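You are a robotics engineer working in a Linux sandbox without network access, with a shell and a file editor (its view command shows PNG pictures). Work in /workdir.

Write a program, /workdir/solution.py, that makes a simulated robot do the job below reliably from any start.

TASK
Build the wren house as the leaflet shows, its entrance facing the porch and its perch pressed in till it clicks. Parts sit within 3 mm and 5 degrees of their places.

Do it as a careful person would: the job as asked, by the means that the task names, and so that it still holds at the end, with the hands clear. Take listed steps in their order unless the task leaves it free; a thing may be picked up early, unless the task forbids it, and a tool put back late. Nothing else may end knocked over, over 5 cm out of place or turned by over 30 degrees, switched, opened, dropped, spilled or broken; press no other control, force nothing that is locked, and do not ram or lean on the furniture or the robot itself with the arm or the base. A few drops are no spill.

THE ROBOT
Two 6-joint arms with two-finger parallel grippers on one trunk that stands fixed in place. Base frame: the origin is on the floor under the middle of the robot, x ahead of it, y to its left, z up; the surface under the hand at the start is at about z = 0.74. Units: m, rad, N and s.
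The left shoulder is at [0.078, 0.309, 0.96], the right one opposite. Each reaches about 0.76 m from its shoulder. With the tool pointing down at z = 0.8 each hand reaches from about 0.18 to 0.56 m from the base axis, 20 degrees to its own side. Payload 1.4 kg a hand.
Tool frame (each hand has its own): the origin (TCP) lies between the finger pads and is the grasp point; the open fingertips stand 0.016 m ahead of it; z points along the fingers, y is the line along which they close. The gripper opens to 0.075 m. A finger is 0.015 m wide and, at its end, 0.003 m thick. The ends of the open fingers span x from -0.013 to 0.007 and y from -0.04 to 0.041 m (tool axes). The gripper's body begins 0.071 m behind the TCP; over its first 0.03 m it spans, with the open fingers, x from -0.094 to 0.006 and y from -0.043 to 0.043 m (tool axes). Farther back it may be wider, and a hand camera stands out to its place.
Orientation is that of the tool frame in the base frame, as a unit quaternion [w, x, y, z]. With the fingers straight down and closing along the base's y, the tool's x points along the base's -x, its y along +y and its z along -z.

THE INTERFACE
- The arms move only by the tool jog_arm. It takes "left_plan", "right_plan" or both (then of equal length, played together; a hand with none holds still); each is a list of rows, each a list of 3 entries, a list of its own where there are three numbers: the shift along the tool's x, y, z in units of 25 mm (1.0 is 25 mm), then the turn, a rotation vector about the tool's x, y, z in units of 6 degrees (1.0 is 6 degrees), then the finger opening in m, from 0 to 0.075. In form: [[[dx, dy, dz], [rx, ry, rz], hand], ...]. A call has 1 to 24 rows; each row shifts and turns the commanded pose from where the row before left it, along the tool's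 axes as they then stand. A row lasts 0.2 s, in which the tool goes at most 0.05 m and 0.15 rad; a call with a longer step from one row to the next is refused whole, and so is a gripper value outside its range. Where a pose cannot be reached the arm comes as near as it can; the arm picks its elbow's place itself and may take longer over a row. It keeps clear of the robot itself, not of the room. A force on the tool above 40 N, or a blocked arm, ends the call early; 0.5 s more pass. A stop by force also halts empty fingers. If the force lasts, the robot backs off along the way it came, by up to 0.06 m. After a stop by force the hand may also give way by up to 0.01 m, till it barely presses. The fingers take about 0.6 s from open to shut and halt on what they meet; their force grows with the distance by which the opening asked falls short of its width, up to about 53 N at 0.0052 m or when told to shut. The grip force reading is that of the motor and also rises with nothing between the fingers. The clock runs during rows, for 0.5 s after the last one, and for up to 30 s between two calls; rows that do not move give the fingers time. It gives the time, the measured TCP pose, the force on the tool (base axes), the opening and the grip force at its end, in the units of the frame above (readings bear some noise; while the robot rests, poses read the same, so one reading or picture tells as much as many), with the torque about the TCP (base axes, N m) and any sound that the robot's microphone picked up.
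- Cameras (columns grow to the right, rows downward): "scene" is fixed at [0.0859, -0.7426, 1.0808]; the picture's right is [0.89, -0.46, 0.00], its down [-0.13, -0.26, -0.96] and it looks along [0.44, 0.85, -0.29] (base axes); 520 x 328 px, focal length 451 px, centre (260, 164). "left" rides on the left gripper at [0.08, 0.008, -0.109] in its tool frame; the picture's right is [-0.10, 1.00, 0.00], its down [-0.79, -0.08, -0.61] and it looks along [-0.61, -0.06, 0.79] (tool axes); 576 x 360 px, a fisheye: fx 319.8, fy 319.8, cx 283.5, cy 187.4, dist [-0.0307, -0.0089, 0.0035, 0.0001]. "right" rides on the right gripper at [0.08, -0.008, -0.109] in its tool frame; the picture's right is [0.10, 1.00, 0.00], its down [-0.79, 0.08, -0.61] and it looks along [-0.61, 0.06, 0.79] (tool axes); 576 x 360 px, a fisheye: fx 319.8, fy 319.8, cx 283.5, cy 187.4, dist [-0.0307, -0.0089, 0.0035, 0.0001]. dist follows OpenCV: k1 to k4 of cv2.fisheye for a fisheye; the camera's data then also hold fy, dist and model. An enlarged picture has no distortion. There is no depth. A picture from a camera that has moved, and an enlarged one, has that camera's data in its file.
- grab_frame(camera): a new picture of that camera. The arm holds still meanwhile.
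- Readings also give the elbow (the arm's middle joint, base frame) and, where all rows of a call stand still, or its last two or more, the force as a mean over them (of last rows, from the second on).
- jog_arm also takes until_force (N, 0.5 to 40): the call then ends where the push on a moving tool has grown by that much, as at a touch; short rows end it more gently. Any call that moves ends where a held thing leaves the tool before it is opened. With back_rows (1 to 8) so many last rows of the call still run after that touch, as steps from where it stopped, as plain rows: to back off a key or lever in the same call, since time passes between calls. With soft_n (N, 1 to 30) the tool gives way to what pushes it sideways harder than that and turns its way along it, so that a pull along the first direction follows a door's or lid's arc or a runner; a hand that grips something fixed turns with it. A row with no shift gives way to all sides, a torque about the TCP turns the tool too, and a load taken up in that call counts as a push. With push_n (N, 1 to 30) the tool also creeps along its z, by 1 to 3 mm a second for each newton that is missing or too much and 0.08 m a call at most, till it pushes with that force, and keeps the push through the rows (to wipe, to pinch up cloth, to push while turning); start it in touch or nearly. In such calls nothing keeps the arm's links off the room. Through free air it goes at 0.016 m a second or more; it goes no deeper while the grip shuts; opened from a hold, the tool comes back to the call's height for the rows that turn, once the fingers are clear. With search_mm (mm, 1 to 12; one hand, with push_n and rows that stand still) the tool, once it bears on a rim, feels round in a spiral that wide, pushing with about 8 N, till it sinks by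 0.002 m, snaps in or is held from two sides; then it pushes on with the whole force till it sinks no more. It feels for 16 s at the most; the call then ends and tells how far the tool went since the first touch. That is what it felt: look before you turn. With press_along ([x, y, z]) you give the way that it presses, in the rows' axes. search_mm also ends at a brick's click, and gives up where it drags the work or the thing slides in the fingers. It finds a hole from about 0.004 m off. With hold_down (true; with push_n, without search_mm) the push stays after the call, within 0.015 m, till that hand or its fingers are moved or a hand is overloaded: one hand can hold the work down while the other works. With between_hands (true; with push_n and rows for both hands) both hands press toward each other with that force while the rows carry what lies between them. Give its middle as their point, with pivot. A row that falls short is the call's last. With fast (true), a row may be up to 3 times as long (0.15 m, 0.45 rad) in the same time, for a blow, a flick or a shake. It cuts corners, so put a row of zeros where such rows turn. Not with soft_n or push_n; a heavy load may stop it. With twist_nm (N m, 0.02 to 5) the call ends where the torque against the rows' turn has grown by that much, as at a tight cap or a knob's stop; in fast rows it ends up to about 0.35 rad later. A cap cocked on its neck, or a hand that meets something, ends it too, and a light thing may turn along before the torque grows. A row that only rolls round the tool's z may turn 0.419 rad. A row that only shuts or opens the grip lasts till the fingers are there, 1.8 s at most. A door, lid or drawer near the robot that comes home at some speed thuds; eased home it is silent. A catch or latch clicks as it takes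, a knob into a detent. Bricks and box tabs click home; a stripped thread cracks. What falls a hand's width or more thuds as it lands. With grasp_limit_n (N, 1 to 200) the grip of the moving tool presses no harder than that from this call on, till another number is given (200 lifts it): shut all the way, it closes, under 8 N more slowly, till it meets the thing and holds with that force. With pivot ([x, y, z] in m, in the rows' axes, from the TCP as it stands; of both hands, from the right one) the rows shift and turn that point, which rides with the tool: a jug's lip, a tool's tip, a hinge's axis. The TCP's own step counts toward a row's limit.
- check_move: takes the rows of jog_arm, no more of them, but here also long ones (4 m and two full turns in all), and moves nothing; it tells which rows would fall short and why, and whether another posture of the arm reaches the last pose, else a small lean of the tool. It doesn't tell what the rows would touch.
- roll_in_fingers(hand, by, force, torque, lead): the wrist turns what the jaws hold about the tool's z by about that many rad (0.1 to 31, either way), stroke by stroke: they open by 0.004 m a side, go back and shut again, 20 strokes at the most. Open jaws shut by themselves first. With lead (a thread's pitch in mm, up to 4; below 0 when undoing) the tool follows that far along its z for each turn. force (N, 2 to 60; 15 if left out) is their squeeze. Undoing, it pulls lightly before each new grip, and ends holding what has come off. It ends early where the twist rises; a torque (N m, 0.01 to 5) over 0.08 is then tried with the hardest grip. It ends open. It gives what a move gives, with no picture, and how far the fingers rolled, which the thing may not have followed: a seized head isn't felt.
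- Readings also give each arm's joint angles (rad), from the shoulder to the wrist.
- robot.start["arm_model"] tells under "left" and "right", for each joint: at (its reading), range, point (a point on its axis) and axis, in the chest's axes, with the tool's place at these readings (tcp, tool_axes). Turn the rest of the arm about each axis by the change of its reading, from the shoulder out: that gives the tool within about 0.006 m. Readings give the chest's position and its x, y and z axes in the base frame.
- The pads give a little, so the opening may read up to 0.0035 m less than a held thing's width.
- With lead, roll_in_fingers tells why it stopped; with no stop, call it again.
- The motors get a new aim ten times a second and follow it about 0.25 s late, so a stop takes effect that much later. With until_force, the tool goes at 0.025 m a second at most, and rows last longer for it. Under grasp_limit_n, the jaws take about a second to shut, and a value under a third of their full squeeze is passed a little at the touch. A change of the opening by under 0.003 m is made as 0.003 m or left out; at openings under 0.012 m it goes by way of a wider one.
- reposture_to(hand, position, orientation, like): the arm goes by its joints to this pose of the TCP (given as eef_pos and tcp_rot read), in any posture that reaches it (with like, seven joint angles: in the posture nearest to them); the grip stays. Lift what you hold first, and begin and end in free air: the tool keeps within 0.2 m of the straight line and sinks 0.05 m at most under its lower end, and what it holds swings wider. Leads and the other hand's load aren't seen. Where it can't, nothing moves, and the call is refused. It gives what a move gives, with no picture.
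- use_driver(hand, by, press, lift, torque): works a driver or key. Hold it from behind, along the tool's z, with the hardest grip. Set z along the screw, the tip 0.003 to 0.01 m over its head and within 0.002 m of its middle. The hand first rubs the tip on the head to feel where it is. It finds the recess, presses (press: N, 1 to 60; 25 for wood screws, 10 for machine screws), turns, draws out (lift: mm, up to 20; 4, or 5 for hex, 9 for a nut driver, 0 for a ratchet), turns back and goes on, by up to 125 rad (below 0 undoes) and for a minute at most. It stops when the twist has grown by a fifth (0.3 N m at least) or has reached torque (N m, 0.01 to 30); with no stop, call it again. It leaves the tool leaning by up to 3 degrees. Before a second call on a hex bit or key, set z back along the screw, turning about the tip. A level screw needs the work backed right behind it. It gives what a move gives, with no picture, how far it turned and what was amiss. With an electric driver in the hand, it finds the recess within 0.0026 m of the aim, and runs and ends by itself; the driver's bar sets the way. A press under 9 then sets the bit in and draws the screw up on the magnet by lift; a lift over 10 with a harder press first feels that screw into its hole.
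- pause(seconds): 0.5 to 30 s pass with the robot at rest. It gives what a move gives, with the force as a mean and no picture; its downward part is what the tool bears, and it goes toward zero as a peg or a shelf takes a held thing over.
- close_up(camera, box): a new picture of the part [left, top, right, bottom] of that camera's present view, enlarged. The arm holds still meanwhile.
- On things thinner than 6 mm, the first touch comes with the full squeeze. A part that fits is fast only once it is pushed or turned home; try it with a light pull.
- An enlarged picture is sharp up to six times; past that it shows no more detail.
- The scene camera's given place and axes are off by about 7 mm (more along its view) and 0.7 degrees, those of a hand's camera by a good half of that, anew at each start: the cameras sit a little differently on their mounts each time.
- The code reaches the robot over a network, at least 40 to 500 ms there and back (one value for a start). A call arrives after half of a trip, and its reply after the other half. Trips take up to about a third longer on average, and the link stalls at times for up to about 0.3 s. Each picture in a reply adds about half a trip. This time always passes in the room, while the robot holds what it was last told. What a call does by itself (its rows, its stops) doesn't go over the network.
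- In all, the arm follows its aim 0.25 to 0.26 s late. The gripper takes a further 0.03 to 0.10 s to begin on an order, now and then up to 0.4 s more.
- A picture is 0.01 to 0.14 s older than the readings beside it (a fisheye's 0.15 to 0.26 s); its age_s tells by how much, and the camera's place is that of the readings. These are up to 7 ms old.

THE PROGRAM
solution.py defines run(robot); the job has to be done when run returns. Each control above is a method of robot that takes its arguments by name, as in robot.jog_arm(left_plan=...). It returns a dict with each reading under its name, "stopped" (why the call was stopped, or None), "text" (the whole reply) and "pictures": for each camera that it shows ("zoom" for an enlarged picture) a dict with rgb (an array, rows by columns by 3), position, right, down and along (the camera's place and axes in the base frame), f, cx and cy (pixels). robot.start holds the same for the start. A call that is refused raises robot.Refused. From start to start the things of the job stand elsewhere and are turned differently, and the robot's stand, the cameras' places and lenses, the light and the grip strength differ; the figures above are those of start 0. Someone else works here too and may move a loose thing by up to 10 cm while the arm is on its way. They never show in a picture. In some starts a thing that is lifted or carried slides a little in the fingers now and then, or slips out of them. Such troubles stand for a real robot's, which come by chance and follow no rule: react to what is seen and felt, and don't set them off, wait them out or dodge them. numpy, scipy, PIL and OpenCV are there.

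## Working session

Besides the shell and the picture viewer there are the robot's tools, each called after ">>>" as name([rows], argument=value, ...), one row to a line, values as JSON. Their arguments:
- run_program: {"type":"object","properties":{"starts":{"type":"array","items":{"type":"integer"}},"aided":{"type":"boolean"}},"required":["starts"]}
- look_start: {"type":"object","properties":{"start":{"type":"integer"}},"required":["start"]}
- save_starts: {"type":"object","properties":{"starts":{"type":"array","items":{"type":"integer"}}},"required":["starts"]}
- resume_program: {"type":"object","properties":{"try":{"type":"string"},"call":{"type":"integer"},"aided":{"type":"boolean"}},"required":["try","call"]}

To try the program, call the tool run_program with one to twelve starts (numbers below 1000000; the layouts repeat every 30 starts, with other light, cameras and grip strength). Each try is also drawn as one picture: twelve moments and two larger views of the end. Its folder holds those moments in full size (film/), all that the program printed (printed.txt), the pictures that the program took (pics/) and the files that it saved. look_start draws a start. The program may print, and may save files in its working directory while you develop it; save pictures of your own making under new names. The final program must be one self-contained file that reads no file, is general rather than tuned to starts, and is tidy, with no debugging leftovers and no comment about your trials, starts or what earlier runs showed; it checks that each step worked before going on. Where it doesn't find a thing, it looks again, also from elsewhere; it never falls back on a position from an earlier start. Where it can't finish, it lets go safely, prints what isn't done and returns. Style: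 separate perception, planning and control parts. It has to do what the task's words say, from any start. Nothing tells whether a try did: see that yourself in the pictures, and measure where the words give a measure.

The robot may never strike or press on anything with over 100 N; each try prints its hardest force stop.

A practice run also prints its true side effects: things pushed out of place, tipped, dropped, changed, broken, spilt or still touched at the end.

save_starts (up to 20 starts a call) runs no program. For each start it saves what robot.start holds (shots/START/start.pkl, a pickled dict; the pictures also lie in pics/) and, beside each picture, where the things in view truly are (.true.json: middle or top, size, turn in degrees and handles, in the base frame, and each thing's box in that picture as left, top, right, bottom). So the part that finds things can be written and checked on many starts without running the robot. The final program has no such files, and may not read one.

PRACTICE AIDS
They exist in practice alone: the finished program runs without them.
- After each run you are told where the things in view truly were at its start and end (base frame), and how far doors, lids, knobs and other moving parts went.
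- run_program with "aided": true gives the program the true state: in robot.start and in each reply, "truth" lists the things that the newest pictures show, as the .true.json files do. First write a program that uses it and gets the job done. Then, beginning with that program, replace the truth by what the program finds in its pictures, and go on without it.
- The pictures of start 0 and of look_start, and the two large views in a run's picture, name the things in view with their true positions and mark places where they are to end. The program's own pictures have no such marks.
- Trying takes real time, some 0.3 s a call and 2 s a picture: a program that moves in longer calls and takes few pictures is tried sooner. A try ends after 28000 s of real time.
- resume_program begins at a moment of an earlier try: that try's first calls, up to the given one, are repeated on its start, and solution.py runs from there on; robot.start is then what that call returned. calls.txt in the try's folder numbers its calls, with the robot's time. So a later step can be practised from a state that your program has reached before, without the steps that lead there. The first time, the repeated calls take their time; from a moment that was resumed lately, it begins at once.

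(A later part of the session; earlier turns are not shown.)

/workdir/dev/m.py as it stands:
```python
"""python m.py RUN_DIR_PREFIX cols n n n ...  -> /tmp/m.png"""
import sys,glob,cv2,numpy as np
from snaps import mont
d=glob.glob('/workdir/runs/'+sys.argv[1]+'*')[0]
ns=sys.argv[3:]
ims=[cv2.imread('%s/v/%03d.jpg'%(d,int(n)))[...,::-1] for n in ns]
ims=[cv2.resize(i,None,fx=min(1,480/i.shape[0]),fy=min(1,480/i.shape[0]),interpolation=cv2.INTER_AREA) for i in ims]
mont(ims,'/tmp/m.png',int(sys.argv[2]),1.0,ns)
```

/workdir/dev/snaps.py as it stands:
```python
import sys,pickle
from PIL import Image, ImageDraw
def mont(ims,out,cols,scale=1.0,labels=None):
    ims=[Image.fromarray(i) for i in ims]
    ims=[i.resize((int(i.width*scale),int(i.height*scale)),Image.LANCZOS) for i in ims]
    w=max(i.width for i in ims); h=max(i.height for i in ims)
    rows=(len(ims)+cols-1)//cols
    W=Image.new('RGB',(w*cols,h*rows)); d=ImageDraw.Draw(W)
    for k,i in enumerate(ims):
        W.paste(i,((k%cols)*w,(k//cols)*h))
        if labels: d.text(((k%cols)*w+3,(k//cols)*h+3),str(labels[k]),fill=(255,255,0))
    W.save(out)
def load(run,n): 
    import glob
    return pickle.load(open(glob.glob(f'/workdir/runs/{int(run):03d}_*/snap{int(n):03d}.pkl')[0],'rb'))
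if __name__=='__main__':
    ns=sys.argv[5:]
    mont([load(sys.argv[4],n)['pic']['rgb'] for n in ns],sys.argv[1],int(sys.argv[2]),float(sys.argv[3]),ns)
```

>>> run_program(starts=[10,11,12,13,14,15,16,17], aided=true)

```text
start 10: the program ran to its end; ended at 1524 s after 561 calls; force stops 0; side effects: wren side1 on the floor; picture: runs/040_start10/film.png
truly, at the start (base frame, m): wren house floor middle [0.462, 0.196, 0.749], turned 26.0 degrees; plain gable middle [0.602, 0.44, 0.828], turned -90.0 degrees; entrance gable middle [0.532, 0.44, 0.828], turned -90.0 degrees; wren house wall middle [0.457, 0.44, 0.803], turned -90.0 degrees; roof panel middle [0.527, -0.019, 0.759], turned -20.0 degrees; wren house wall middle [0.387, 0.44, 0.803], turned -90.0 degrees; roof panel middle [0.568, -0.177, 0.759], turned 78.0 degrees; ridge beam middle [0.408, -0.065, 0.758], turned -3.0 degrees; perch middle [0.394, -0.225, 0.755], turned 89.0 degrees; roof parts board middle [0.485, -0.122, 0.751], turned -92.0 degrees; slotted wall board middle [0.492, 0.44, 0.752], turned -90.0 degrees
truly, at the end (base frame, m): wren house floor middle [0.462, 0.196, 0.749], turned 26.0 degrees; plain gable middle [0.434, 0.255, 0.821], turned -154.0 degrees; entrance gable middle [0.532, 0.44, 0.828], turned -90.0 degrees; wren house wall middle [0.457, 0.44, 0.803], turned -90.0 degrees; roof panel middle [0.527, -0.019, 0.759], turned -20.0 degrees; wren house wall middle [0.336, -0.039, 0.005], turned 28.0 degrees; roof panel middle [0.568, -0.177, 0.759], turned 78.0 degrees; ridge beam middle [0.408, -0.065, 0.758], turned -3.0 degrees; perch middle [0.394, -0.225, 0.755], turned 89.0 degrees; slotted wall board middle [0.492, 0.44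, 0.752], turned -90.0 degrees
the plain gable slipped out of the fingers
the wall slipped out of the fingers
the wall is not to be found
the wall is not seen where it should be
the wall is not seen where it should be
the wall is not to be found
the wall is not to be found
the wall is not to be found
the wall is not to be found
the wall is not to be found
the wall is not to be found
the wall is not to be found
the wall is not seen where it should be
the wall is not to be found
the wall is not seen where it should be
the wall is not to be found
the wall is not seen where it should be
Not in place: wall, wall, entrance gable, roof panel, roof panel, ridge beam, perch. Last setback: the wall is not seen where it should be.

start 11: the program ran to its end; ended at 759 s after 486 calls; force stops 0; side effects: none; picture: runs/040_start11/film.png
truly, at the start (base frame, m): wren house floor middle [0.451, 0.011, 0.749], turned -80.0 degrees; plain gable middle [0.55, 0.325, 0.828], turned -90.0 degrees; entrance gable middle [0.48, 0.324, 0.828], turned -90.0 degrees; wren house wall middle [0.405, 0.324, 0.803], turned -90.0 degrees; roof panel middle [0.487, -0.216, 0.759], turned -89.0 degrees; wren house wall middle [0.335, 0.323, 0.803], turned -90.0 degrees; roof panel middle [0.511, -0.355, 0.759], turned 156.0 degrees; ridge beam middle [0.334, -0.216, 0.758], turned -156.0 degrees; perch middle [0.365, -0.377, 0.755], turned 104.0 degrees; roof parts board middle [0.433, -0.276, 0.751], turned -89.0 degrees; slotted wall board middle [0.44, 0.324, 0.752], turned -90.0 degrees
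truly, at the end (base frame, m): wren house floor middle [0.353, 0.044, 0.749], turned 167.0 degrees; plain gable middle [0.339, -0.019, 0.821], turned -13.0 degrees; entrance gable middle [0.361, 0.077, 0.821], turned 167.0 degrees; wren house wall middle [0.301, 0.041, 0.796], turned 77.0 degrees; roof panel middle [0.3, 0.04, 0.868], turned 167.0 degrees; roof panel middle [0.4, 0.018, 0.868], turned -13.0 degrees; ridge beam middle [0.349, 0.029, 0.892], turned -13.0 degrees; perch middle [0.365, 0.096, 0.794], turned 167.0 degrees; slotted wall board middle [0.44, 0.324, 0.752], turned -90.0 degrees; roof parts board middle [0.433, -0.275, 0.751], turned -89.0 degrees
a move was refused: row 1 steps farther than a row can; nothing moved
the wall slipped out of the fingers
the entrance gable slipped out of the fingers
the roof panel slipped out of the fingers
the ridge beam slipped out of the fingers
the perch slipped out of the fingers

start 12: the program ran to its end; ended at 414 s after 201 calls; force stops 0; side effects: none; picture: runs/040_start12/film.png
truly, at the start (base frame, m): wren house floor middle [0.389, -0.002, 0.749], turned -41.0 degrees; plain gable middle [0.552, 0.24, 0.828], turned -90.0 degrees; entrance gable middle [0.482, 0.24, 0.828], turned -90.0 degrees; wren house wall middle [0.407, 0.24, 0.803], turned -90.0 degrees; roof panel middle [0.524, -0.244, 0.759], turned -101.0 degrees; wren house wall middle [0.337, 0.24, 0.803], turned -90.0 degrees; roof panel middle [0.517, -0.4, 0.759], turned 112.0 degrees; ridge beam middle [0.356, -0.212, 0.758], turned 141.0 degrees; perch middle [0.387, -0.335, 0.755], turned 173.0 degrees; roof parts board middle [0.439, -0.312, 0.751], turned -90.0 degrees; slotted wall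 board middle [0.442, 0.24, 0.752], turned -90.0 degrees; wren house leaflet middle [0.747, -0.093, 0.873], turned -96.0 degrees
truly, at the end (base frame, m): wren house floor middle [0.381, 0.003, 0.749], turned 149.0 degrees; plain gable middle [0.348, -0.053, 0.821], turned -31.0 degrees; entrance gable middle [0.482, 0.24, 0.828], turned -90.0 degrees; wren house wall middle [0.438, 0.067, 0.802], turned -40.0 degrees; roof panel middle [0.524, -0.244, 0.759], turned -101.0 degrees; wren house wall middle [0.33, 0.016, 0.796], turned -120.0 degrees; roof panel middle [0.517, -0.4, 0.759], turned 112.0 degrees; ridge beam middle [0.356, -0.212, 0.758], turned 141.0 degrees; perch middle [0.387, -0.335, 0.755], turned 173.0 degrees; roof parts board middle [0.439, -0.312, 0.751], turned -90.0 degrees; slotted wall board middle [0.442, 0.24, 0.752], turned -90.0 degrees
the wall slipped out of the fingers
Not in place: wall, entrance gable, roof panel, roof panel, ridge beam, perch. Last setback: the wall slipped out of the fingers.

start 13: the program ran to its end; ended at 699 s after 412 calls; force stops 0; side effects: none; picture: runs/040_start13/film.png
truly, at the start (base frame, m): wren house floor middle [0.306, 0.092, 0.749], turned 50.0 degrees; plain gable middle [0.447, 0.375, 0.828], turned -93.0 degrees; entrance gable middle [0.377, 0.379, 0.828], turned -93.0 degrees; wren house wall middle [0.302, 0.384, 0.803], turned -93.0 degrees; roof panel middle [0.393, -0.119, 0.759], turned 57.0 degrees; wren house wall middle [0.232, 0.388, 0.803], turned -93.0 degrees; roof panel middle [0.419, -0.306, 0.759], turned 68.0 degrees; ridge beam middle [0.234, -0.128, 0.758], turned 172.0 degrees; perch middle [0.267, -0.302, 0.755], turned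 58.0 degrees; roof parts board middle [0.338, -0.206, 0.751], turned -94.0 degrees; slotted wall board middle [0.337, 0.382, 0.752], turned -93.0 degrees; wren house leaflet middle [0.636, 0.046, 0.873], turned -95.0 degrees
truly, at the end (base frame, m): wren house floor middle [0.339, 0.068, 0.749], turned 32.0 degrees; plain gable middle [0.306, 0.123, 0.821], turned -148.0 degrees; entrance gable middle [0.358, 0.039, 0.821], turned 32.0 degrees; wren house wall middle [0.374, 0.106, 0.796], turned 122.0 degrees; roof panel middle [0.376, 0.108, 0.868], turned 32.0 degrees; wren house wall middle [0.289, 0.054, 0.796], turned 122.0 degrees; roof panel middle [0.288, 0.054, 0.868], turned -148.0 degrees; ridge beam middle [0.332, 0.081, 0.892], turned -148.0 degrees; perch middle [0.368, 0.023, 0.794], turned 31.0 degrees; slotted wall board middle [0.337, 0.382, 0.752], turned -93.0 degrees; roof parts board middle [0.338, -0.206, 0.751], turned -94.0 degrees
the floor is not seen where it should be
the entrance gable slipped out of the fingers
the roof panel is not seen where it should be
the roof panel is not seen where it should be
the roof panel is not seen where it should be
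the roof panel is not seen where it should be
the roof panel is not seen where it should be
the ridge beam slipped out of the fingers
the perch slipped out of the fingers

start 14: the program ran to its end; ended at 585 s after 397 calls; force stops 0; side effects: none; picture: runs/040_start14/film.png
truly, at the start (base frame, m): wren house floor middle [0.475, 0.039, 0.749], turned -149.0 degrees; plain gable middle [0.548, 0.347, 0.828], turned -90.0 degrees; entrance gable middle [0.478, 0.347, 0.828], turned -90.0 degrees; wren house wall middle [0.403, 0.347, 0.803], turned -90.0 degrees; roof panel middle [0.483, -0.153, 0.759], turned -86.0 degrees; wren house wall middle [0.333, 0.347, 0.803], turned -90.0 degrees; roof panel middle [0.473, -0.307, 0.759], turned 79.0 degrees; ridge beam middle [0.354, -0.191, 0.758], turned -2.0 degrees; perch middle [0.423, -0.229, 0.755], turned 53.0 degrees; roof parts board middle [0.452, -0.23, 0.751], turned -92.0 degrees; slotted wall board middle [0.438, 0.347, 0.752], turned -90.0 degrees
truly, at the end (base frame, m): wren house floor middle [0.378, 0.091, 0.749], turned 47.0 degrees; plain gable middle [0.33, 0.134, 0.821], turned -133.0 degrees; entrance gable middle [0.403, 0.068, 0.821], turned 47.0 degrees; wren house wall middle [0.401, 0.137, 0.796], turned 137.0 degrees; roof panel middle [0.402, 0.139, 0.868], turned 48.0 degrees; wren house wall middle [0.333, 0.064, 0.796], turned 137.0 degrees; roof panel middle [0.332, 0.063, 0.868], turned -132.0 degrees; ridge beam middle [0.367, 0.101, 0.892], turned 48.0 degrees; perch middle [0.417, 0.055, 0.794], turned -133.0 degrees; slotted wall board middle [0.438, 0.347, 0.752], turned -90.0 degrees; roof parts board middle [0.452, -0.23, 0.751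], turned -92.0 degrees
the plain gable slipped out of the fingers
the roof panel slipped out of the fingers
the ridge beam slipped out of the fingers
the perch slipped out of the fingers

start 15: the program ran to its end; ended at 855 s after 415 calls; force stops 0; side effects: none; picture: runs/040_start15/film.png
truly, at the start (base frame, m): wren house floor middle [0.469, 0.113, 0.749], turned 74.0 degrees; plain gable middle [0.498, 0.351, 0.828], turned -92.0 degrees; entrance gable middle [0.428, 0.353, 0.828], turned -92.0 degrees; wren house wall middle [0.353, 0.356, 0.803], turned -92.0 degrees; roof panel middle [0.419, -0.149, 0.759], turned -8.0 degrees; wren house wall middle [0.283, 0.358, 0.803], turned -92.0 degrees; roof panel middle [0.461, -0.316, 0.759], turned 89.0 degrees; ridge beam middle [0.268, -0.15, 0.758], turned -169.0 degrees; perch middle [0.287, -0.301, 0.755], turned 52.0 degrees; roof parts board middle [0.376, -0.249, 0.751], turned -84.0 degrees; slotted wall board middle [0.388, 0.354, 0.752], turned -92.0 degrees
truly, at the end (base frame, m): wren house floor middle [0.382, 0.104, 0.749], turned 41.0 degrees; plain gable middle [0.339, 0.153, 0.821], turned -138.0 degrees; entrance gable middle [0.405, 0.077, 0.821], turned 41.0 degrees; wren house wall middle [0.407, 0.146, 0.797], turned 131.0 degrees; roof panel middle [0.419, -0.149, 0.759], turned -8.0 degrees; wren house wall middle [0.334, 0.082, 0.796], turned 131.0 degrees; roof panel middle [0.407, 0.146, 0.861], turned 41.0 degrees; ridge beam middle [0.268, -0.15, 0.758], turned -169.0 degrees; perch middle [0.287, -0.301, 0.755], turned 52.0 degrees; slotted wall board middle [0.388, 0.354, 0.752], turned -92.0 degrees; roof parts board middle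 [0.376, -0.249, 0.751], turned -84.0 degrees
a move was refused: row 1 steps farther than a row can; nothing moved
the entrance gable slipped out of the fingers
the roof panel slipped out of the fingers
the fingers missed the roof panel
the roof panel sits 3.9 mm and 4.1 degrees off its place
the fingers missed the roof panel
the roof panel is not seen where it should be
the roof panel is not seen where it should be
the roof panel is not to be found
the fingers missed the roof panel
the roof panel is not seen where it should be
the fingers missed the roof panel
the roof panel is not seen where it should be
the fingers missed the roof panel
Not in place: roof panel, roof panel, ridge beam, perch. Last setback: the fingers missed the roof panel.

start 16: the program ran to its end; ended at 527 s after 262 calls; force stops 0; side effects: none; picture: runs/040_start16/film.png
truly, at the start (base frame, m): wren house floor middle [0.508, 0.176, 0.749], turned 100.0 degrees; plain gable middle [0.552, 0.39, 0.828], turned -90.0 degrees; entrance gable middle [0.482, 0.39, 0.828], turned -90.0 degrees; wren house wall middle [0.407, 0.39, 0.803], turned -90.0 degrees; roof panel middle [0.5, -0.114, 0.759], turned 88.0 degrees; wren house wall middle [0.337, 0.39, 0.803], turned -90.0 degrees; roof panel middle [0.509, -0.275, 0.759], turned 104.0 degrees; ridge beam middle [0.342, -0.135, 0.758], turned 0.0 degrees; perch middle [0.389, -0.131, 0.755], turned -35.0 degrees; slotted wall board middle [0.442, 0.39, 0.752], turned -90.0 degrees; roof parts board middle [0.442, -0.17, 0.751], turned -90.0 degrees; wren house leaflet middle [0.745, 0.142, 0.873], turned -93.0 degrees
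truly, at the end (base frame, m): wren house floor middle [0.43, 0.153, 0.749], turned 61.0 degrees; plain gable middle [0.374, 0.185, 0.821], turned -119.0 degrees; entrance gable middle [0.461, 0.136, 0.821], turned 61.0 degrees; wren house wall middle [0.441, 0.203, 0.796], turned 150.0 degrees; roof panel middle [0.392, 0.116, 0.868], turned -119.0 degrees; wren house wall middle [0.393, 0.117, 0.797], turned 151.0 degrees; roof panel middle [0.394, 0.073, 0.776], turned -119.0 degrees; ridge beam middle [0.342, -0.135, 0.758], turned 0.0 degrees; perch middle [0.388, -0.133, 0.755], turned -109.0 degrees; slotted wall board middle [0.442, 0.39, 0.752], turned -90.0 degrees; roof parts board middle [0.442, -0.17, 0.751], turned -90.0 degrees
the roof panel slipped out of the fingers
the roof panel is not seen where it should be
the roof panel can be neither taken nor pushed
the roof panel is not seen where it should be
the roof panel can be neither taken nor pushed
the roof panel can be neither taken nor pushed
the roof panel can be neither taken nor pushed
the roof panel can be neither taken nor pushed
the roof panel can be neither taken nor pushed
the roof panel can be neither taken nor pushed
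the roof panel can be neither taken nor pushed
the roof panel can be neither taken nor pushed
the roof panel can be neither taken nor pushed
the roof panel can be neither taken nor pushed
Not in place: roof panel, ridge beam, perch. Last setback: the roof panel can be neither taken nor pushed.

start 17: the program ran to its end; ended at 2014 s after 635 calls; force stops 0; side effects: none; picture: runs/040_start17/film.png
truly, at the start (base frame, m): wren house floor middle [0.408, 0.097, 0.749], turned 44.0 degrees; plain gable middle [0.448, 0.344, 0.828], turned -91.0 degrees; entrance gable middle [0.378, 0.345, 0.828], turned -91.0 degrees; wren house wall middle [0.303, 0.346, 0.803], turned -91.0 degrees; roof panel middle [0.4, -0.117, 0.759], turned -168.0 degrees; wren house wall middle [0.233, 0.347, 0.803], turned -91.0 degrees; roof panel middle [0.303, -0.322, 0.759], turned 151.0 degrees; ridge beam middle [0.232, -0.131, 0.758], turned -3.0 degrees; perch middle [0.297, -0.138, 0.755], turned 1.0 degrees; roof parts board middle [0.338, -0.216, 0.751], turned -91.0 degrees; slotted wall board middle [0.338, 0.345, 0.752], turned -91.0 degrees; wren house leaflet middle [0.669, 0.08, 0.873], turned -86.0 degrees
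truly, at the end (base frame, m): wren house floor middle [0.379, 0.1, 0.749], turned 61.0 degrees; plain gable middle [0.537, 0.179, 0.795], turned -99.0 degrees; entrance gable middle [0.37, 0.346, 0.828], turned -91.0 degrees; wren house wall middle [0.303, 0.346, 0.803], turned -91.0 degrees; roof panel middle [0.4, -0.117, 0.759], turned -168.0 degrees; wren house wall middle [0.233, 0.347, 0.803], turned -91.0 degrees; roof panel middle [0.303, -0.322, 0.759], turned 151.0 degrees; ridge beam middle [0.232, -0.131, 0.758], turned -3.0 degrees; perch middle [0.297, -0.138, 0.755], turned 1.0 degrees; slotted wall board middle [0.338, 0.345, 0.752], turned -91.0 degrees; roof parts board middle [0.338, -0.216, 0.751], turned -91.0 degrees
the plain gable slipped out of the fingers
the plain gable is not to be found
the plain gable is not to be found
the plain gable is not to be found
the plain gable is not to be found
the plain gable is not to be found
the plain gable is not to be found
the plain gable is not to be found
the plain gable is not to be found
the plain gable is not to be found
the plain gable is not to be found
the plain gable is not to be found
the plain gable is not to be found
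the plain gable is not to be found
the plain gable is not to be found
the plain gable is not to be found
the plain gable is not to be found
the plain gable is not to be found
the plain gable is not to be found
the plain gable is not to be found
the plain gable is not to be found
Not in place: plain gable, wall, wall, entrance gable, roof panel, roof panel, ridge beam, perch. Last setback: the plain gable is not to be found.
```

```bash
cd /workdir; for d in runs/02[2-9]_* runs/030_* runs/031_* runs/035_* runs/037_*; do f=$d/log.txt; [ -f $f ] || f=$d/printed.txt; n=$(grep -c "slipped out" $f); [ $n -gt 0 ] && echo $d $(grep "slipped out" $f | sed 's/!! the //; s/ slipped out of the fingers//' | tr '\n' ','); done; ls -d runs/02[2-9]_* runs/030_* runs/031_* runs/035_* runs/037_* | wc -l; grep -H "=> DROP" runs/040_*/log.txt | cut -c1-110
```

```text
runs/022_start105 roof panel,ridge beam,
runs/022_start106 roof panel,
runs/030_start142 entrance gable,
runs/035_start263 roof panel,
runs/035_start267 perch,
51
runs/040_start10/log.txt:   => DROP plain gable [451.3 290.2 791.4]
runs/040_start10/log.txt:   => DROP wall [395.9 294.7 943.6]
runs/040_start11/log.txt:   => DROP wall [324.  119.8 796. ]
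runs/040_start11/log.txt:   => DROP wall [367.3 172.3 807.7]
runs/040_start11/log.txt:   => DROP entrance gable [393.8 120.2 791.1]
runs/040_start11/log.txt:   => DROP roof panel [ 477.  -279.7  864.3]
runs/040_start11/log.txt:   => DROP ridge beam [354.6 -15.5 927.8]
runs/040_start11/log.txt:   => DROP perch [ 429.4 -321.2  786.7]
runs/040_start12/log.txt:   => DROP wall [340.1 212.1 803.5]
runs/040_start12/log.txt:   => DROP wall [438.3 168.1 825. ]
runs/040_start13/log.txt:   => DROP entrance gable [419.7  16.1 845.8]
runs/040_start13/log.txt:   => DROP ridge beam [310.   20.8 922.8]
runs/040_start13/log.txt:   => DROP perch [344.9 -38.3 789.8]
runs/040_start14/log.txt:   => DROP plain gable [597.1 333.5 836.1]
runs/040_start14/log.txt:   => DROP roof panel [483.9 -95.2 855. ]
runs/040_start14/log.txt:   => DROP ridge beam [ 381.8 -142.3  854.7]
runs/040_start14/log.txt:   => DROP perch [413.2 -33.7 804.7]
runs/040_start15/log.txt:   => DROP plain gable [370.2 149.2 796.8]
runs/040_start15/log.txt:   => DROP entrance gable [494.4 111.6 822.1]
runs/040_start15/log.txt:   => DROP roof panel [345.   69.5 889.3]
runs/040_start16/log.txt:   => DROP roof panel [427.   38.3 875.1]
runs/040_start17/log.txt:   => DROP plain gable [439.2 243.6 900.7]
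```

```bash
cd /workdir; grep -v "^       [lr] p" runs/040_start12/log.txt | awk '/=> DROP/{p=1} p' | cut -c1-150 | head -70
```

```text
   => DROP wall [340.1 212.1 803.5]
         v023l sight floor ok 0.88/324 [-0.5 -0.5 -0.8 -0.1 -0.  -0. ] s3
         v023l sight wall FAIL 0.41/45  
 107.7 #71 WATCH right wall
         v024r sight floor ok 0.83/173 [-3.  -3.4  2.1 -0.5  0.2  0.1] s5
         v024r sight wall FAIL 0.64/41  
         v025r sight floor ok 0.95/541 [-0.9 -0.5  0.7 -0.1  0.2 -0.1] s3
         v026r sight floor ok 0.98/544 [ 0.3 -2.9  1.6 -0.3  0.1  0.1] s4
         v026r sight wall ok 0.95/58 [-34.5   0.5  -2.7  -2.7  29.9   1.1] s89
         v027l sight floor ok 0.83/370 [-0.4  0.2 -0.1  0.   0.  -0. ] s2
         v027l sight wall FAIL 0.81/104  
 121.0 #79 DELIVER wall
         v028l sight floor ok 0.79/217 [-0.4  0.4  0.5  0.   0.1 -0.1] s2
         v028l sight wall FAIL 0.93/84  
 129.2 #82 WATCH right wall
         v029r sight floor ok 0.92/375 [-0.8 -1.4  1.6 -0.4  0.1  0. ] s5
         v029r sight wall ok 0.96/119 [ -7.2  -2.1 -12.4   1.7   1.1  -0.4] s9
         v030l sight floor ok 0.83/223 [-0.2 -0.1  0.1 -0.1  0.1 -0. ] s1
         v030l sight wall ok 0.91/79 [-0.6  0.3 -0.4  0.1  0.3  0.1] s1
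 134.7 #86 INSERT  
         v031r sight floor ok 0.93/337 [ 0.1  0.   0.1 -0.  -0.   0. ] s1
         v031r sight wall ok 0.97/114 [-0.9  0.4  0.1  0.1 -0.  -0. ] s2
         v032l sight floor ok 0.80/206 [-0.1  0.5  0.4  0.1  0.1 -0. ] s2
         v032l sight wall ok 0.93/80 [-0.  0. -0.  0.  0.  0.] s0
   => depth 13.0 of 14 offsets [0.7 0.2 0.7 0.7 0.2 1. ]
 140.3 #92 RELEASE wall
 141.3 #93 WITHDRAW left
 142.7 #94 CHECK wall  
         v033r sight floor ok 0.97/356 [ 0.3 -0.3  0.2 -0.1 -0.   0.1] s2
         v033r sight wall ok 0.99/74 [-0.1 -0.5 -0.2 -0.1 -0.   0.3] s0
         v034l sight floor ok 0.81/206 [ 0.   0.5  0.1  0.   0.1 -0.1] s1
         v034l sight wall ok 0.99/82 [-0.1  0.5 -0.1  0.1  0.2 -0. ] s2
   => placed wall [-0.2  0.  -0.3  0.   0.2  0.2]
 142.7 #96 FETCH wall
 142.7 #96 TAKE wall grip[ -2.8   0.   82.7 178.5  -0.   23.5]
         v035l sight rack ok 0.93/367 [-2.   1.5  0.5  0.1  0.2  0.1] s7
         v036l sight rack ok 0.94/348 [-0.5  0.4 -0.1  0.   0.1  0. ] s1
 162.5 #108 WITHDRAW left
 164.1 #109 DELIVER wall
   => DROP wall [438.3 168.1 825. ]
!! the wall slipped out of the fingers
 169.8 #113 WITHDRAW left
 169.8 #113 WITHDRAW right
 169.8 #113 FIND wall
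         v037l sight floor ok 0.79/75 [-1.7 -0.2  0.4  0.   0.2  0.1] s2
         v037l sight rack ok 0.89/115 [ 0.2 -0.4 -0.1 -0.1 -0.   0. ] s1
         v037l search wall FAIL 0.98/47  
         v038l sight floor ok 0.97/39 [-0.  -1.  -0.7 -0.1  0.  -0. ] s3
         v038l sight rack ok 0.89/238 [ 0.3 -0.4 -0.  -0.1  0.  -0. ] s2
         v038l search wall ok 0.71/93 [ 31.7 -97.9  38.9 -59.  -71.1 -62.5] s-1
         v039l sight wall FAIL 0.71/93  
         v040l sight floor ok 0.64/56 [-1.8 -1.5  0.3 -0.2  0.2  0.1] s3
         v040l sight rack ok 0.85/145 [ 0.5 -0.3 -0.1 -0.1 -0.  -0. ] s3
         v040l search wall ok 0.99/89 [53.  10.8 39.7 -1.4 90.   1.7] s-1
         v041l sight wall ok 0.96/139 [ 0.7  0.4 -1.1 -0.1 -0.  -0.2] s14
 190.2 #121 FETCH wall
 190.2 #121 TAKE wall grip[ -5.5   0.   82.4 173.9  -0.   46.6]
         v042r sight wall ok 0.99/72 [ 46.6  -1.6  42.5  -0.1 -89.5  -0.9] s817
 207.8 #125 WITHDRAW right
 209.6 #126 FETCH wall
 209.6 #126 TAKE wall grip[ -2.8   0.   83.    0.  165.    0. ]
         v043l sight wall ok 0.96/131 [-41.9   0.6  45.9   0.3  89.2   0.6] s5216
 219.1 #130 WITHDRAW left
 219.1 #130 FETCH wall
 219.1 #130 TAKE wall grip[ -5.5   0.   82.4 173.9  -0.   46.6]
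         v044r sight wall ok 0.97/71 [ 46.   -0.7  42.   -0.2 -89.3  -0.6] s652
 228.4 #133 WITHDRAW right
 230.1 #134 FETCH wall
 230.1 #134 TAKE wall grip[ -2.8   0.   83.    0.  165.    0. ]
         v045l sight wall ok 0.96/130 [-43.4   0.9  45.7   0.2  89.2   0.7] s5056
```

```bash
cd /workdir/dev; python m.py 040_start12 3 37 38 40 41 42 43
```

```text
(no output)
```

View /tmp/m.png

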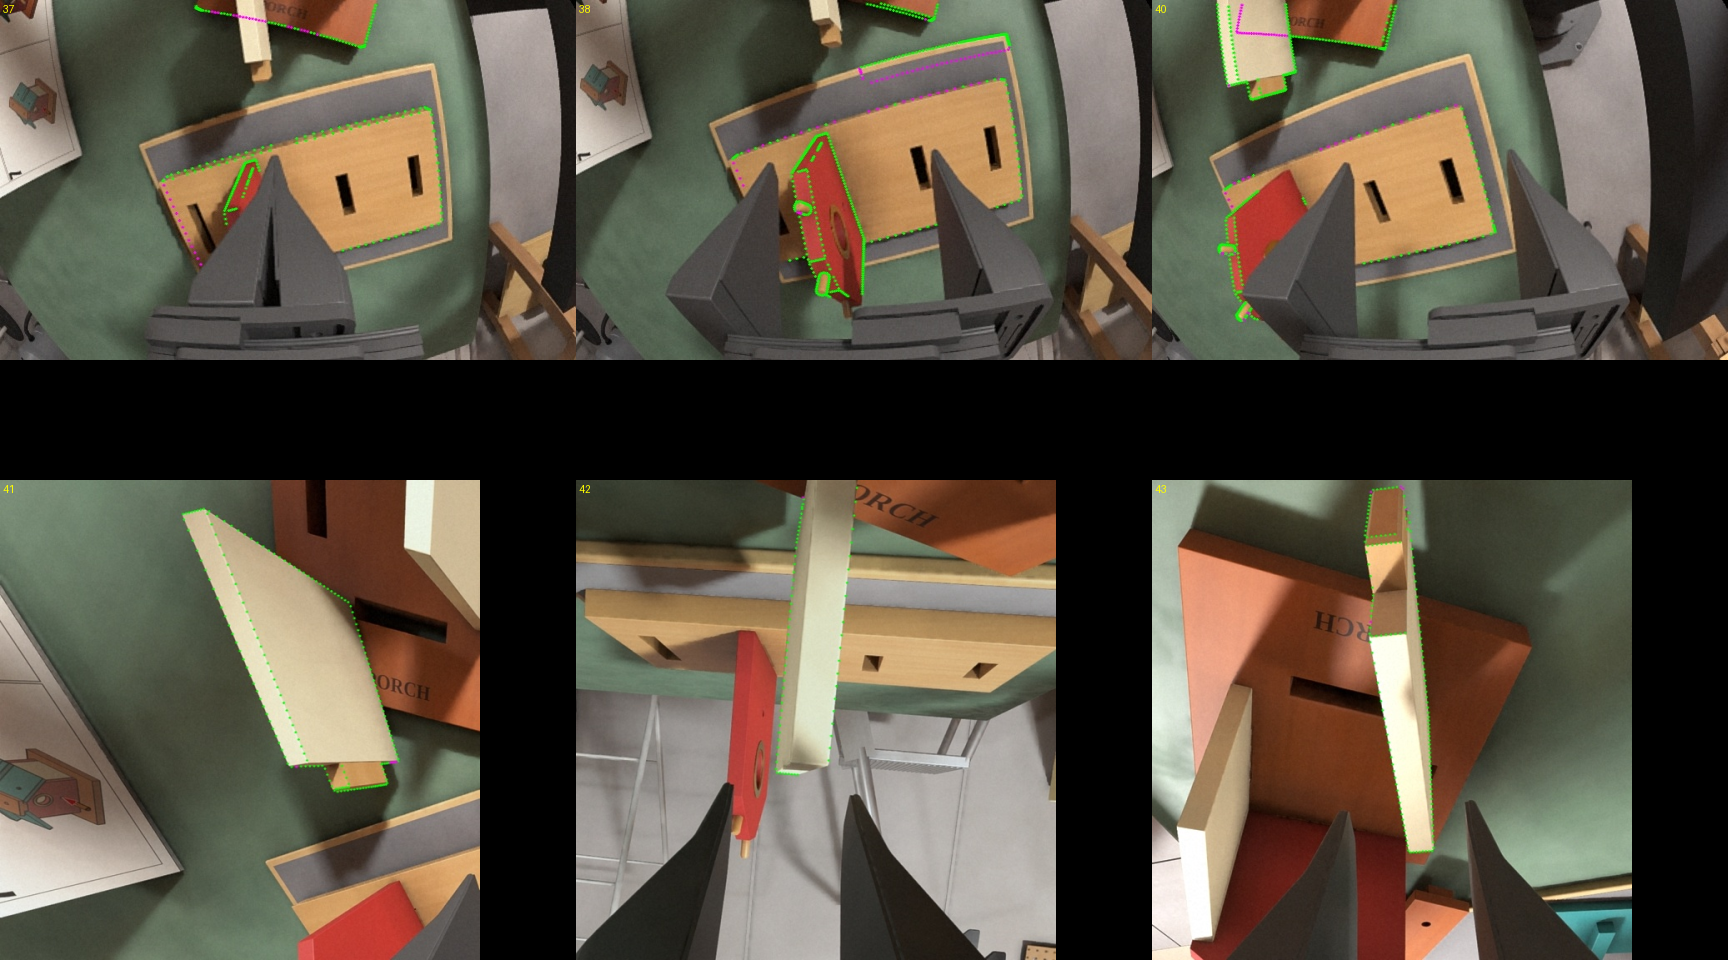

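```bash
cd /workdir; cat src/c_vision.py
```

```text
from b_parts import *

# ======================================================================================================================
# Perception: finding the models in pictures
# ======================================================================================================================

# Colours, as lines with a width in the plane (log R/G, log B/G), once the bench top has been balanced to BENCH_HUE
BENCH_HUE = np.array([-0.17, -0.19])
HUES = {"orange": ((0.45, -0.36), (0.74, -0.80), 0.085), "red": ((0.80, -0.07), (1.40, -0.30), 0.13),
        "cream": ((0.03, -0.17), (0.14, -0.33), 0.06), "teal": ((-0.50, -0.02), (-1.30, -0.05), 0.10),
        "wood": ((0.22, -0.36), (0.50, -0.78), 0.065), "grey": ((0.0, 0.03), (0.15, -0.11), 0.06)}
GLARES = {"cream": (-0.03, 0.0), "wood": (0.05, -0.3), "red": (0.55, -0.05)}  # what overexposure makes of them


def hue_of(rgb):
    logs = np.log(rgb + 6.0)
    return logs[..., [0, 2]] - logs[..., 1:2]


def colour_cast(pictures):
    """How far the colour of the green bench top lies off its usual one in these pictures."""
    rgb = np.vstack([cv2.blur(p["rgb"].astype(np.float32), (3, 3))[::2, ::2].reshape(-1, 3) for p in pictures])
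    hue = hue_of(rgb[rgb.max(1) > 45])
    a, b = hue.T
    green = (a < -0.03) & (a > -0.45) & (a + b < -0.24) & (a + b > -0.48)
    return np.median(hue[green], axis=0) - BENCH_HUE if green.sum() > 500 else np.zeros(2)


def camera_of(picture):
    axes = np.array([picture["right"], picture["down"], picture["along"]]).T
    return pose(Rotation.from_matrix(axes).as_matrix(), picture["position"])


class View:
    """One picture of a hand's camera, taken at the joint angles q with the fingers gap apart.

    camera and tool are the poses of these two in the base frame, as far as they are known.
    """

    def __init__(self, picture, cast, hand, q, gap):
        self.rgb = picture["rgb"].astype(np.float32)
        self.size = np.array(self.rgb.shape[1::-1])
        self.f = np.array([picture["f"], picture.get("fy", picture["f"])], float)
        self.dist = picture["dist"] if picture.get("model") == "fisheye" else None
        self.centre = np.array([picture["cx"], picture["cy"]], float) - 0.5
        self.hue = hue_of(cv2.GaussianBlur(self.rgb, (0, 0), 0.8)) - np.float32(cast)
        slopes = gaussian_filter1d(cv2.blur(self.rgb, (1, 3))[::8], 0.8, axis=1, order=1)
        self.grain = np.median(np.linalg.norm(slopes, axis=2))
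        self.hand, self.q, self.fingers = hand, q, hand_shape(round(gap, 4))
        self.camera, self.tool, self._maps = SAME, None, {}

    def own_hand(self):
        return [] if self.tool is None else [(self.fingers, self.tool)]

    def _bend(self, angle):
        k, a2 = self.dist, angle * angle
        return angle * (1 + a2 * (k[0] + a2 * (k[1] + a2 * (k[2] + a2 * k[3]))))

    def project(self, P):
        """The pixels of points given in the camera's frame."""
        if self.dist is None:
            return P[..., :2] / np.maximum(P[..., 2:], 1e-3) * self.f + self.centre
        r = np.hypot(P[..., 0], P[..., 1]) + 1e-9
        return P[..., :2] * (self._bend(np.minimum(np.arctan2(r, P[..., 2]), 1.5)) / r)[..., None] * self.f + self.centre

    def rays(self, pixels):
        m = (np.asarray(pixels, float) - self.centre) / self.f
        if self.dist is None:
            return unit(np.c_[m, np.ones(len(m))])
        r = np.linalg.norm(m, axis=1, keepdims=True) + 1e-12
        angle = r.copy()
        for _ in range(6):
            angle += r - self._bend(angle)
        return np.c_[m / r * np.sin(angle), np.cos(angle)]

    def inside(self, pixels, margin=3):
        return ((pixels > margin) & (pixels < self.size - 1 - margin)).all(-1)

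    def _near_hues(self, a, b, width):
        d = np.subtract(b, a, dtype=np.float32)
        u, v = self.hue[..., 0] - np.float32(a[0]), self.hue[..., 1] - np.float32(a[1])
        s = np.clip((u * d[0] + v * d[1]) / (d @ d), 0, 1)
        return np.exp(-((u - s * d[0]) ** 2 + (v - s * d[1]) ** 2) / np.float32(2 * width ** 2))

    def likeness(self, colour):
        """For each pixel, from 0 to 1, how well it has that colour. The dowel is of wood, and orange in the shade."""
        if colour == "dowel" and colour not in self._maps:
            shade = np.clip(1.8 - self.rgb.max(2) / 80, 0, 0.7)
            self._maps[colour] = np.maximum(self.likeness("wood"), shade * self.likeness("orange"))
        if colour not in self._maps:
            light, dark, width = HUES[colour]
            self._maps[colour] = self._near_hues(light, dark, width)
            if colour in GLARES:
                glare = np.clip(self.rgb.max(2) / 20 - 10, 0, 1) * self._near_hues(light, GLARES[colour], width)
                self._maps[colour] = np.maximum(self._maps[colour], glare)
        return self._maps[colour]

    def covered(self, bodies):
        """A picture that is 1 where these bodies, a list of (shape, pose), appear."""
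        rows, columns = np.mgrid[0.5:self.size[1]:2, 0.5:self.size[0]:2]
        if "rays" not in self._maps:
            self._maps["rays"] = self.rays(np.c_[columns.ravel(), rows.ravel()])
        mask = hidden(2 * self._maps["rays"], placed(bodies, inv(self.camera)), 0).reshape(rows.shape).astype(np.float32)
        return cv2.dilate(cv2.resize(mask, self.rgb.shape[1::-1], interpolation=cv2.INTER_NEAREST), np.ones((5, 5)))

    def filling(self, shape, T, masked):
        """How much of where a shape at T would appear has its colour, outside of a mask."""
        inside = cv2.erode(self.covered([(shape, T)]), np.ones((7, 7))) * (1 - self.covered(self.own_hand()))
        return (inside * (self.likeness(shape.main_colour) > 0.3) * (1 - masked)).sum() / (inside.sum() + 1)

    def shows(self, points, bodies):
        """Which of these points lie well inside the picture, and behind none of the bodies."""
        P = apply(inv(self.camera), points)
        return self.inside(self.project(P), 20) & ~hidden(P, placed(bodies + self.own_hand(), inv(self.camera)))


def sample(image, pixels):
    return cv2.remap(image, pixels.astype(np.float32), None, cv2.INTER_LINEAR, borderMode=cv2.BORDER_REPLICATE)


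def hidden(P, bodies, slack=0.0008):
    """Which of the points P lie behind one of the bodies, all in the camera's frame."""
    reach = np.linalg.norm(P, axis=1)
    rays = P / reach[:, None]
    out = np.zeros(len(P), bool)
    for shape, T in bodies:
        middle = apply(T, shape.middle)
        near = np.flatnonzero(~out & (middle @ middle - (rays @ middle) ** 2 < shape.radius ** 2))
        if not len(near):
            continue
        eye, local = -T[:3, 3] @ T[:3, :3], rays[near] @ T[:3, :3]
        for planes in shape.solids:
            rate = local @ planes[:, :3].T
            rate[np.abs(rate) < 1e-9] = 1e-9
            t = -(planes[:, :3] @ eye + planes[:, 3]) / rate
            enter = np.where(rate < 0, t, 0.0).max(1)
            leave = np.minimum(np.where(rate > 0, t, np.inf).min(1), reach[near])
            out[near[leave - enter > slack]] = True
    return out


def placed(group, T):
    return [(shape, T @ S) for shape, S in group]


class Outline:
    """The edge points of a group, a list of (shape, pose), that a view should show when the group stands at T."""

    def __init__(self, view, group, T, others=(), whole=False):
        self.view, self.to_camera = view, inv(view.camera)
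        T = self.to_camera @ T
        bodies, rows = placed(group, T), []
        for (shape, S), (_, W) in zip(group, bodies):
            sight = unit(-W[:3, 3] @ W[:3, :3] - shape.points)
            f1, f2 = (shape.n1 * sight).sum(1), (shape.n2 * sight).sum(1)
            front, back = np.maximum(f1, f2), np.minimum(f1, f2)
            crease = (shape.kind == SHARP) & (back > 0)
            keep = np.where(shape.kind == RIM, f1 > 0.25, (front > 0) & ((back <= 0) | (crease & (back > 0.1))))
            outward = np.where(shape.kind[:, None] == RIM, shape.n2, shape.n1 + shape.n2)
            rows.append(np.c_[apply(S, shape.points), shape.along @ S[:3, :3].T, outward @ S[:3, :3].T,
                              shape.kind, crease, shape.colour][keep])
        rows = np.vstack(rows)
        P = apply(T, rows[:, :3])
        keep = (P[:, 2] > 0.02) & (whole | view.inside(view.project(P)))
        keep[keep] = ~hidden(P[keep], bodies + placed([*others, *([] if whole else view.own_hand())], self.to_camera))
        rays = unit(P) @ T[:3, :3]
        across = np.cross(rays, rows[:, 3:6])
        keep &= np.linalg.norm(across, axis=1) > 0.2
        rows, P, across = rows[keep], P[keep], unit(across[keep])
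        self.points, self.pixels = rows[:, :3], view.project(P)
        self.across = across * np.where((across * rows[:, 6:9]).sum(1) < 0, -1, 1)[:, None]
        step, out = (view.project(P + 1e-4 * v @ T[:3, :3].T) - self.pixels for v in (rows[:, 3:6], self.across))
        normal = unit(step[:, ::-1] * [1, -1] + 1e-12)
        self.normal = normal * np.where((out * normal).sum(1) < 0, -1, 1)[:, None]
        self.per_mm = view.f[0] * MM / np.linalg.norm(P, axis=1)
        self.rim, self.crease, self.colour = rows[:, 9] == RIM, rows[:, 10] > 0, rows[:, 11].astype(int)

    def __len__(self):
        return len(self.points)

    def likeness(self, pixels, rows=slice(None)):
        """How well the pixels, a row of them for each point, have that point's colour."""
        out = np.zeros(pixels.shape[:2], np.float32)
        for colour in np.unique(self.colour[rows]):
            mine = self.colour[rows] == colour
            out[mine] = sample(self.view.likeness(COLOURS[colour]), pixels[mine])
        return out

    def silhouette(self, count):
        """The indices of about so many points on the outer contour."""
        rows = np.flatnonzero(~self.crease & ~self.rim)
        return rows[::max(1, len(rows) // count)]

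    def find_edges(self, reach):
        """Finds, across each point, the three likeliest edges: their offsets in pixels and their merits."""
        pad = 7
        s = np.arange(-2 * reach - pad, 2 * reach + pad + 1) * 0.5
        line = self.pixels[:, None] + s[None, :, None] * self.normal[:, None]
        side = self.normal[:, None, ::-1] * [1, -1]
        rgb = sum(sample(self.view.rgb, line + k * side) for k in (-1.0, 0.0, 1.0)) / 3
        slope = np.linalg.norm(gaussian_filter1d(rgb, 1.4, axis=1, order=1), axis=2) * 2
        strength = np.maximum(slope - 2 * self.view.grain, 0) / (gaussian_filter1d(rgb.max(2), 6, axis=1) + 25)
        self.lit = rgb[:, len(s) // 2 - 4].max(1) > 32
        like = self.likeness(line)
        inner = np.maximum(np.roll(like, 4, 1), np.roll(like, 7, 1))
        outer = np.minimum(np.roll(like, -4, 1), np.roll(like, -7, 1))
        fits = np.where(self.crease[:, None], 0.6 * np.minimum(inner, outer),
                        inner * np.where(self.rim[:, None], 1.0, 1 - 0.75 * outer))
        merit = fits * strength / (strength + 0.04) * (strength > 0.005)
        before, after = np.roll(slope, 1, 1), np.roll(slope, -1, 1)
        merit[(slope < before) | (slope <= after) | ~self.view.inside(line, 1)] = 0
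        merit[:, :pad] = merit[:, -pad:] = 0
        offsets = s + 0.25 * (before - after) / np.minimum(before - 2 * slope + after, -1e-6)
        best = np.argsort(-merit, axis=1)[:, :3]
        self.merit = np.take_along_axis(merit, best, 1)
        self.offsets = np.where(self.merit > 0.02, np.take_along_axis(offsets, best, 1), 1e3)

    def match(self, T, scale):
        """Misses against the best edges, in units of their scatter, and their weights; their slopes by a twist of T
        and by the usual swelling of a contour in a picture."""
        T = self.to_camera @ T
        P = apply(T, self.points)
        pixels = self.view.project(P)
        scatter = np.maximum(scale, np.hypot(0.9, 0.3 * self.per_mm))[:, None]
        slopes = np.stack([((self.view.project(P + 1e-5 * axis) - pixels) * self.normal).sum(1) / 1e-5
                           for axis in T[:3, :3].T], 1) / scatter
        misses = (self.offsets - ((pixels - self.pixels) * self.normal).sum(1)[:, None]) / scatter
        weights = self.merit / (1 + misses ** 2) ** 2
        pick = np.argmax(weights, 1)[:, None]
        swelling = ~self.crease * np.hypot(0.35, 0.15 * self.per_mm) / scatter[:, 0]
        return (np.take_along_axis(misses, pick, 1)[:, 0], np.take_along_axis(weights, pick, 1)[:, 0],
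                np.c_[slopes, np.cross(self.points, slopes), swelling])

    def promise(self):
        """About the information that a fit of this outline would give."""
        J = np.c_[self.across / MM, np.cross(self.points, self.across) / MM, 0.25 * ~self.crease]
        return without_swelling(J.T * np.where(self.crease, 0.2, 1.0) @ J)[:6, :6]


def without_swelling(normal):
    """Takes the unknown swelling, the seventh unknown, out of normal equations."""
    return normal - np.outer(normal[:, 6], normal[6]) / (normal[6, 6] + 1)


class Fit:
    """The pose near a guess at which the edges of a group lie best on those in the views.

    share is the part of its visible contour that was found, and count the number of points; information and pull
    are the curvature and the slope of the evidence there, by a twist of the pose.
    """

    TRUST = 0.4

    def __init__(self, views, group, guess, covariance, others=(), reach=14, prior=None):
        prior, stiffness = guess if prior is None else prior, np.linalg.inv(covariance)
        self.pose, self.outlines, self.count, self.share = guess, [], 0, 0.0
        self.information, self.pull = np.zeros((6, 6)), np.zeros(6)
        for reach in [r for r in (24, 14, 7) if r <= reach] + [4, 3]:
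            self.outlines = [o for o in (Outline(view, group, self.pose, others) for view in views) if len(o)]
            if not self.outlines:
                return
            for outline in self.outlines:
                outline.find_edges(reach)
            for scale in np.geomspace(0.7, 0.3, 4) * reach:
                self._weigh(scale)
                strain = stiffness @ twist_of(inv(prior) @ self.pose)
                self.pose = self.pose @ twist(np.linalg.solve(self.information + stiffness, self.pull - strain))
        miss, weight = self._weigh(0)
        found = (np.abs(miss) < 1.3) & (weight > 0.03)
        contour = np.concatenate([~o.crease for o in self.outlines]) & (found | np.concatenate([o.lit for o in self.outlines]))
        self.count, self.share = int(found[contour].sum()), float(found[contour].sum() / max(1, contour.sum()))

    def _weigh(self, scale):
        miss, weight, J = (np.concatenate(x) for x in zip(*(o.match(self.pose, scale) for o in self.outlines)))
        normal = without_swelling(J.T * weight * self.TRUST @ np.c_[J, miss])
        self.information, self.pull = normal[:6, :6], normal[:6, 7]
        return miss, weight

    @property
    def merit(self):
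        """Grows with the points found and falls with those missed."""
        return self.count * (1 - 1.5 * (1 / max(self.share, 0.01) - 1))


def align_by_colour(view, group, T, degrees, others=()):
    """Turns a group about the camera, by up to so many degrees, till its contour has its colour just inside."""
    outline = Outline(view, group, T, others)
    rows = outline.silhouette(250)
    if len(rows) < 20:
        return T
    rays = unit(apply(outline.to_camera @ T, outline.points[rows]))
    middle = unit(rays.mean(0))
    u = unit(np.cross(middle, [0, 1, 0]))
    grid = np.radians(np.linspace(-degrees, degrees, 29))
    turns = np.array([a * u + b * np.cross(middle, u) for a in grid for b in grid])
    pixels = view.project(rays[:, None] + np.cross(turns[None], rays[:, None]))
    depth = (grid[1] - grid[0]) * view.f[0] * outline.normal[rows, None]
    score = sum(outline.likeness(pixels - k * depth, rows) - outline.likeness(pixels + k * depth, rows) for k in (0.8, 1.6))
    score = (score * view.inside(pixels)).mean(0) - 0.1 * (turns ** 2).sum(1) / grid[-1] ** 2
    return view.camera @ pose(rot(turns[np.argmax(score)])) @ outline.to_camera @ T


def coloured_spots(view, colour, height, step, masked):
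    """The cells of a level grid at that height which the view shows in this colour, outside of a mask."""
    mask = (view.likeness(colour) > 0.45) & (masked + view.covered(view.own_hand()) == 0)
    rows, columns = np.nonzero(cv2.dilate(cv2.erode(mask.astype(np.uint8), np.ones((5, 5))), np.ones((13, 13))))
    rays = view.rays(np.c_[columns, rows]) @ view.camera[:3, :3].T
    reach = (height - view.camera[2, 3]) / np.minimum(rays[:, 2], -1e-6)
    spots = (view.camera[:3, 3] + reach[:, None] * rays)[(reach > 0) & (reach < 0.62)]
    spots = spots[(spots[:, 0] > 0.13) & (spots[:, 0] < 0.9) & (np.abs(spots[:, 1]) < 0.7), :2]
    return np.unique(np.round(spots / step), axis=0) * step


def rate_poses(views, group, rest, spots, headings, step, known):
    """(score, pose) of likely poses of a group that lies as rest does, with rest's origin at one of the spots.

    A pose is judged by the colours just inside and just outside of its contour, but where the known bodies are.
    """
    open_parts = [1 - view.covered(known + view.own_hand()) for view in views]
    tiles = np.floor(spots / max(0.13, 12 * step))
    rated = []
    for tile in np.unique(tiles, axis=0):
        mine = np.c_[spots, np.zeros(len(spots))][(tiles == tile).all(1)]
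        middle = mine.mean(0)
        for heading in headings:
            T = pose(None, middle) @ turn("z", heading) @ rest
            score = np.zeros(len(mine))
            for view, open_part in zip(views, open_parts):
                outline = Outline(view, group, T, whole=True)
                rows = outline.silhouette(45)
                if len(rows) < 10:
                    continue
                moves = (mine - middle) @ outline.to_camera[:3, :3].T
                inner, outer = (view.project(apply(outline.to_camera @ T, outline.points[rows] + k * step *
                                                   outline.across[rows])[:, None] + moves) for k in (-1.1, 1.1))
                seen = view.inside(inner) * view.inside(outer) * sample(open_part, inner) * sample(open_part, outer)
                score += (seen * (outline.likeness(inner, rows) - outline.likeness(outer, rows) - 0.25)).mean(0)
            rated += [(score[k], pose(None, mine[k] - middle) @ T) for k in np.argsort(-score)[:2]]
    return rated


def likeliest(rated, step, count):
    """So many of the rated poses, none of them close to a better one."""
    best = []
    for score, T in sorted(rated, key=lambda row: -row[0]):
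        if score > 0.06 and len(best) < count and all(max(apart(T, other)[0] * MM / step / 3, apart(T, other)[1] / 25) > 1
                                                      for other in best):
            best.append(T)
    return best
```

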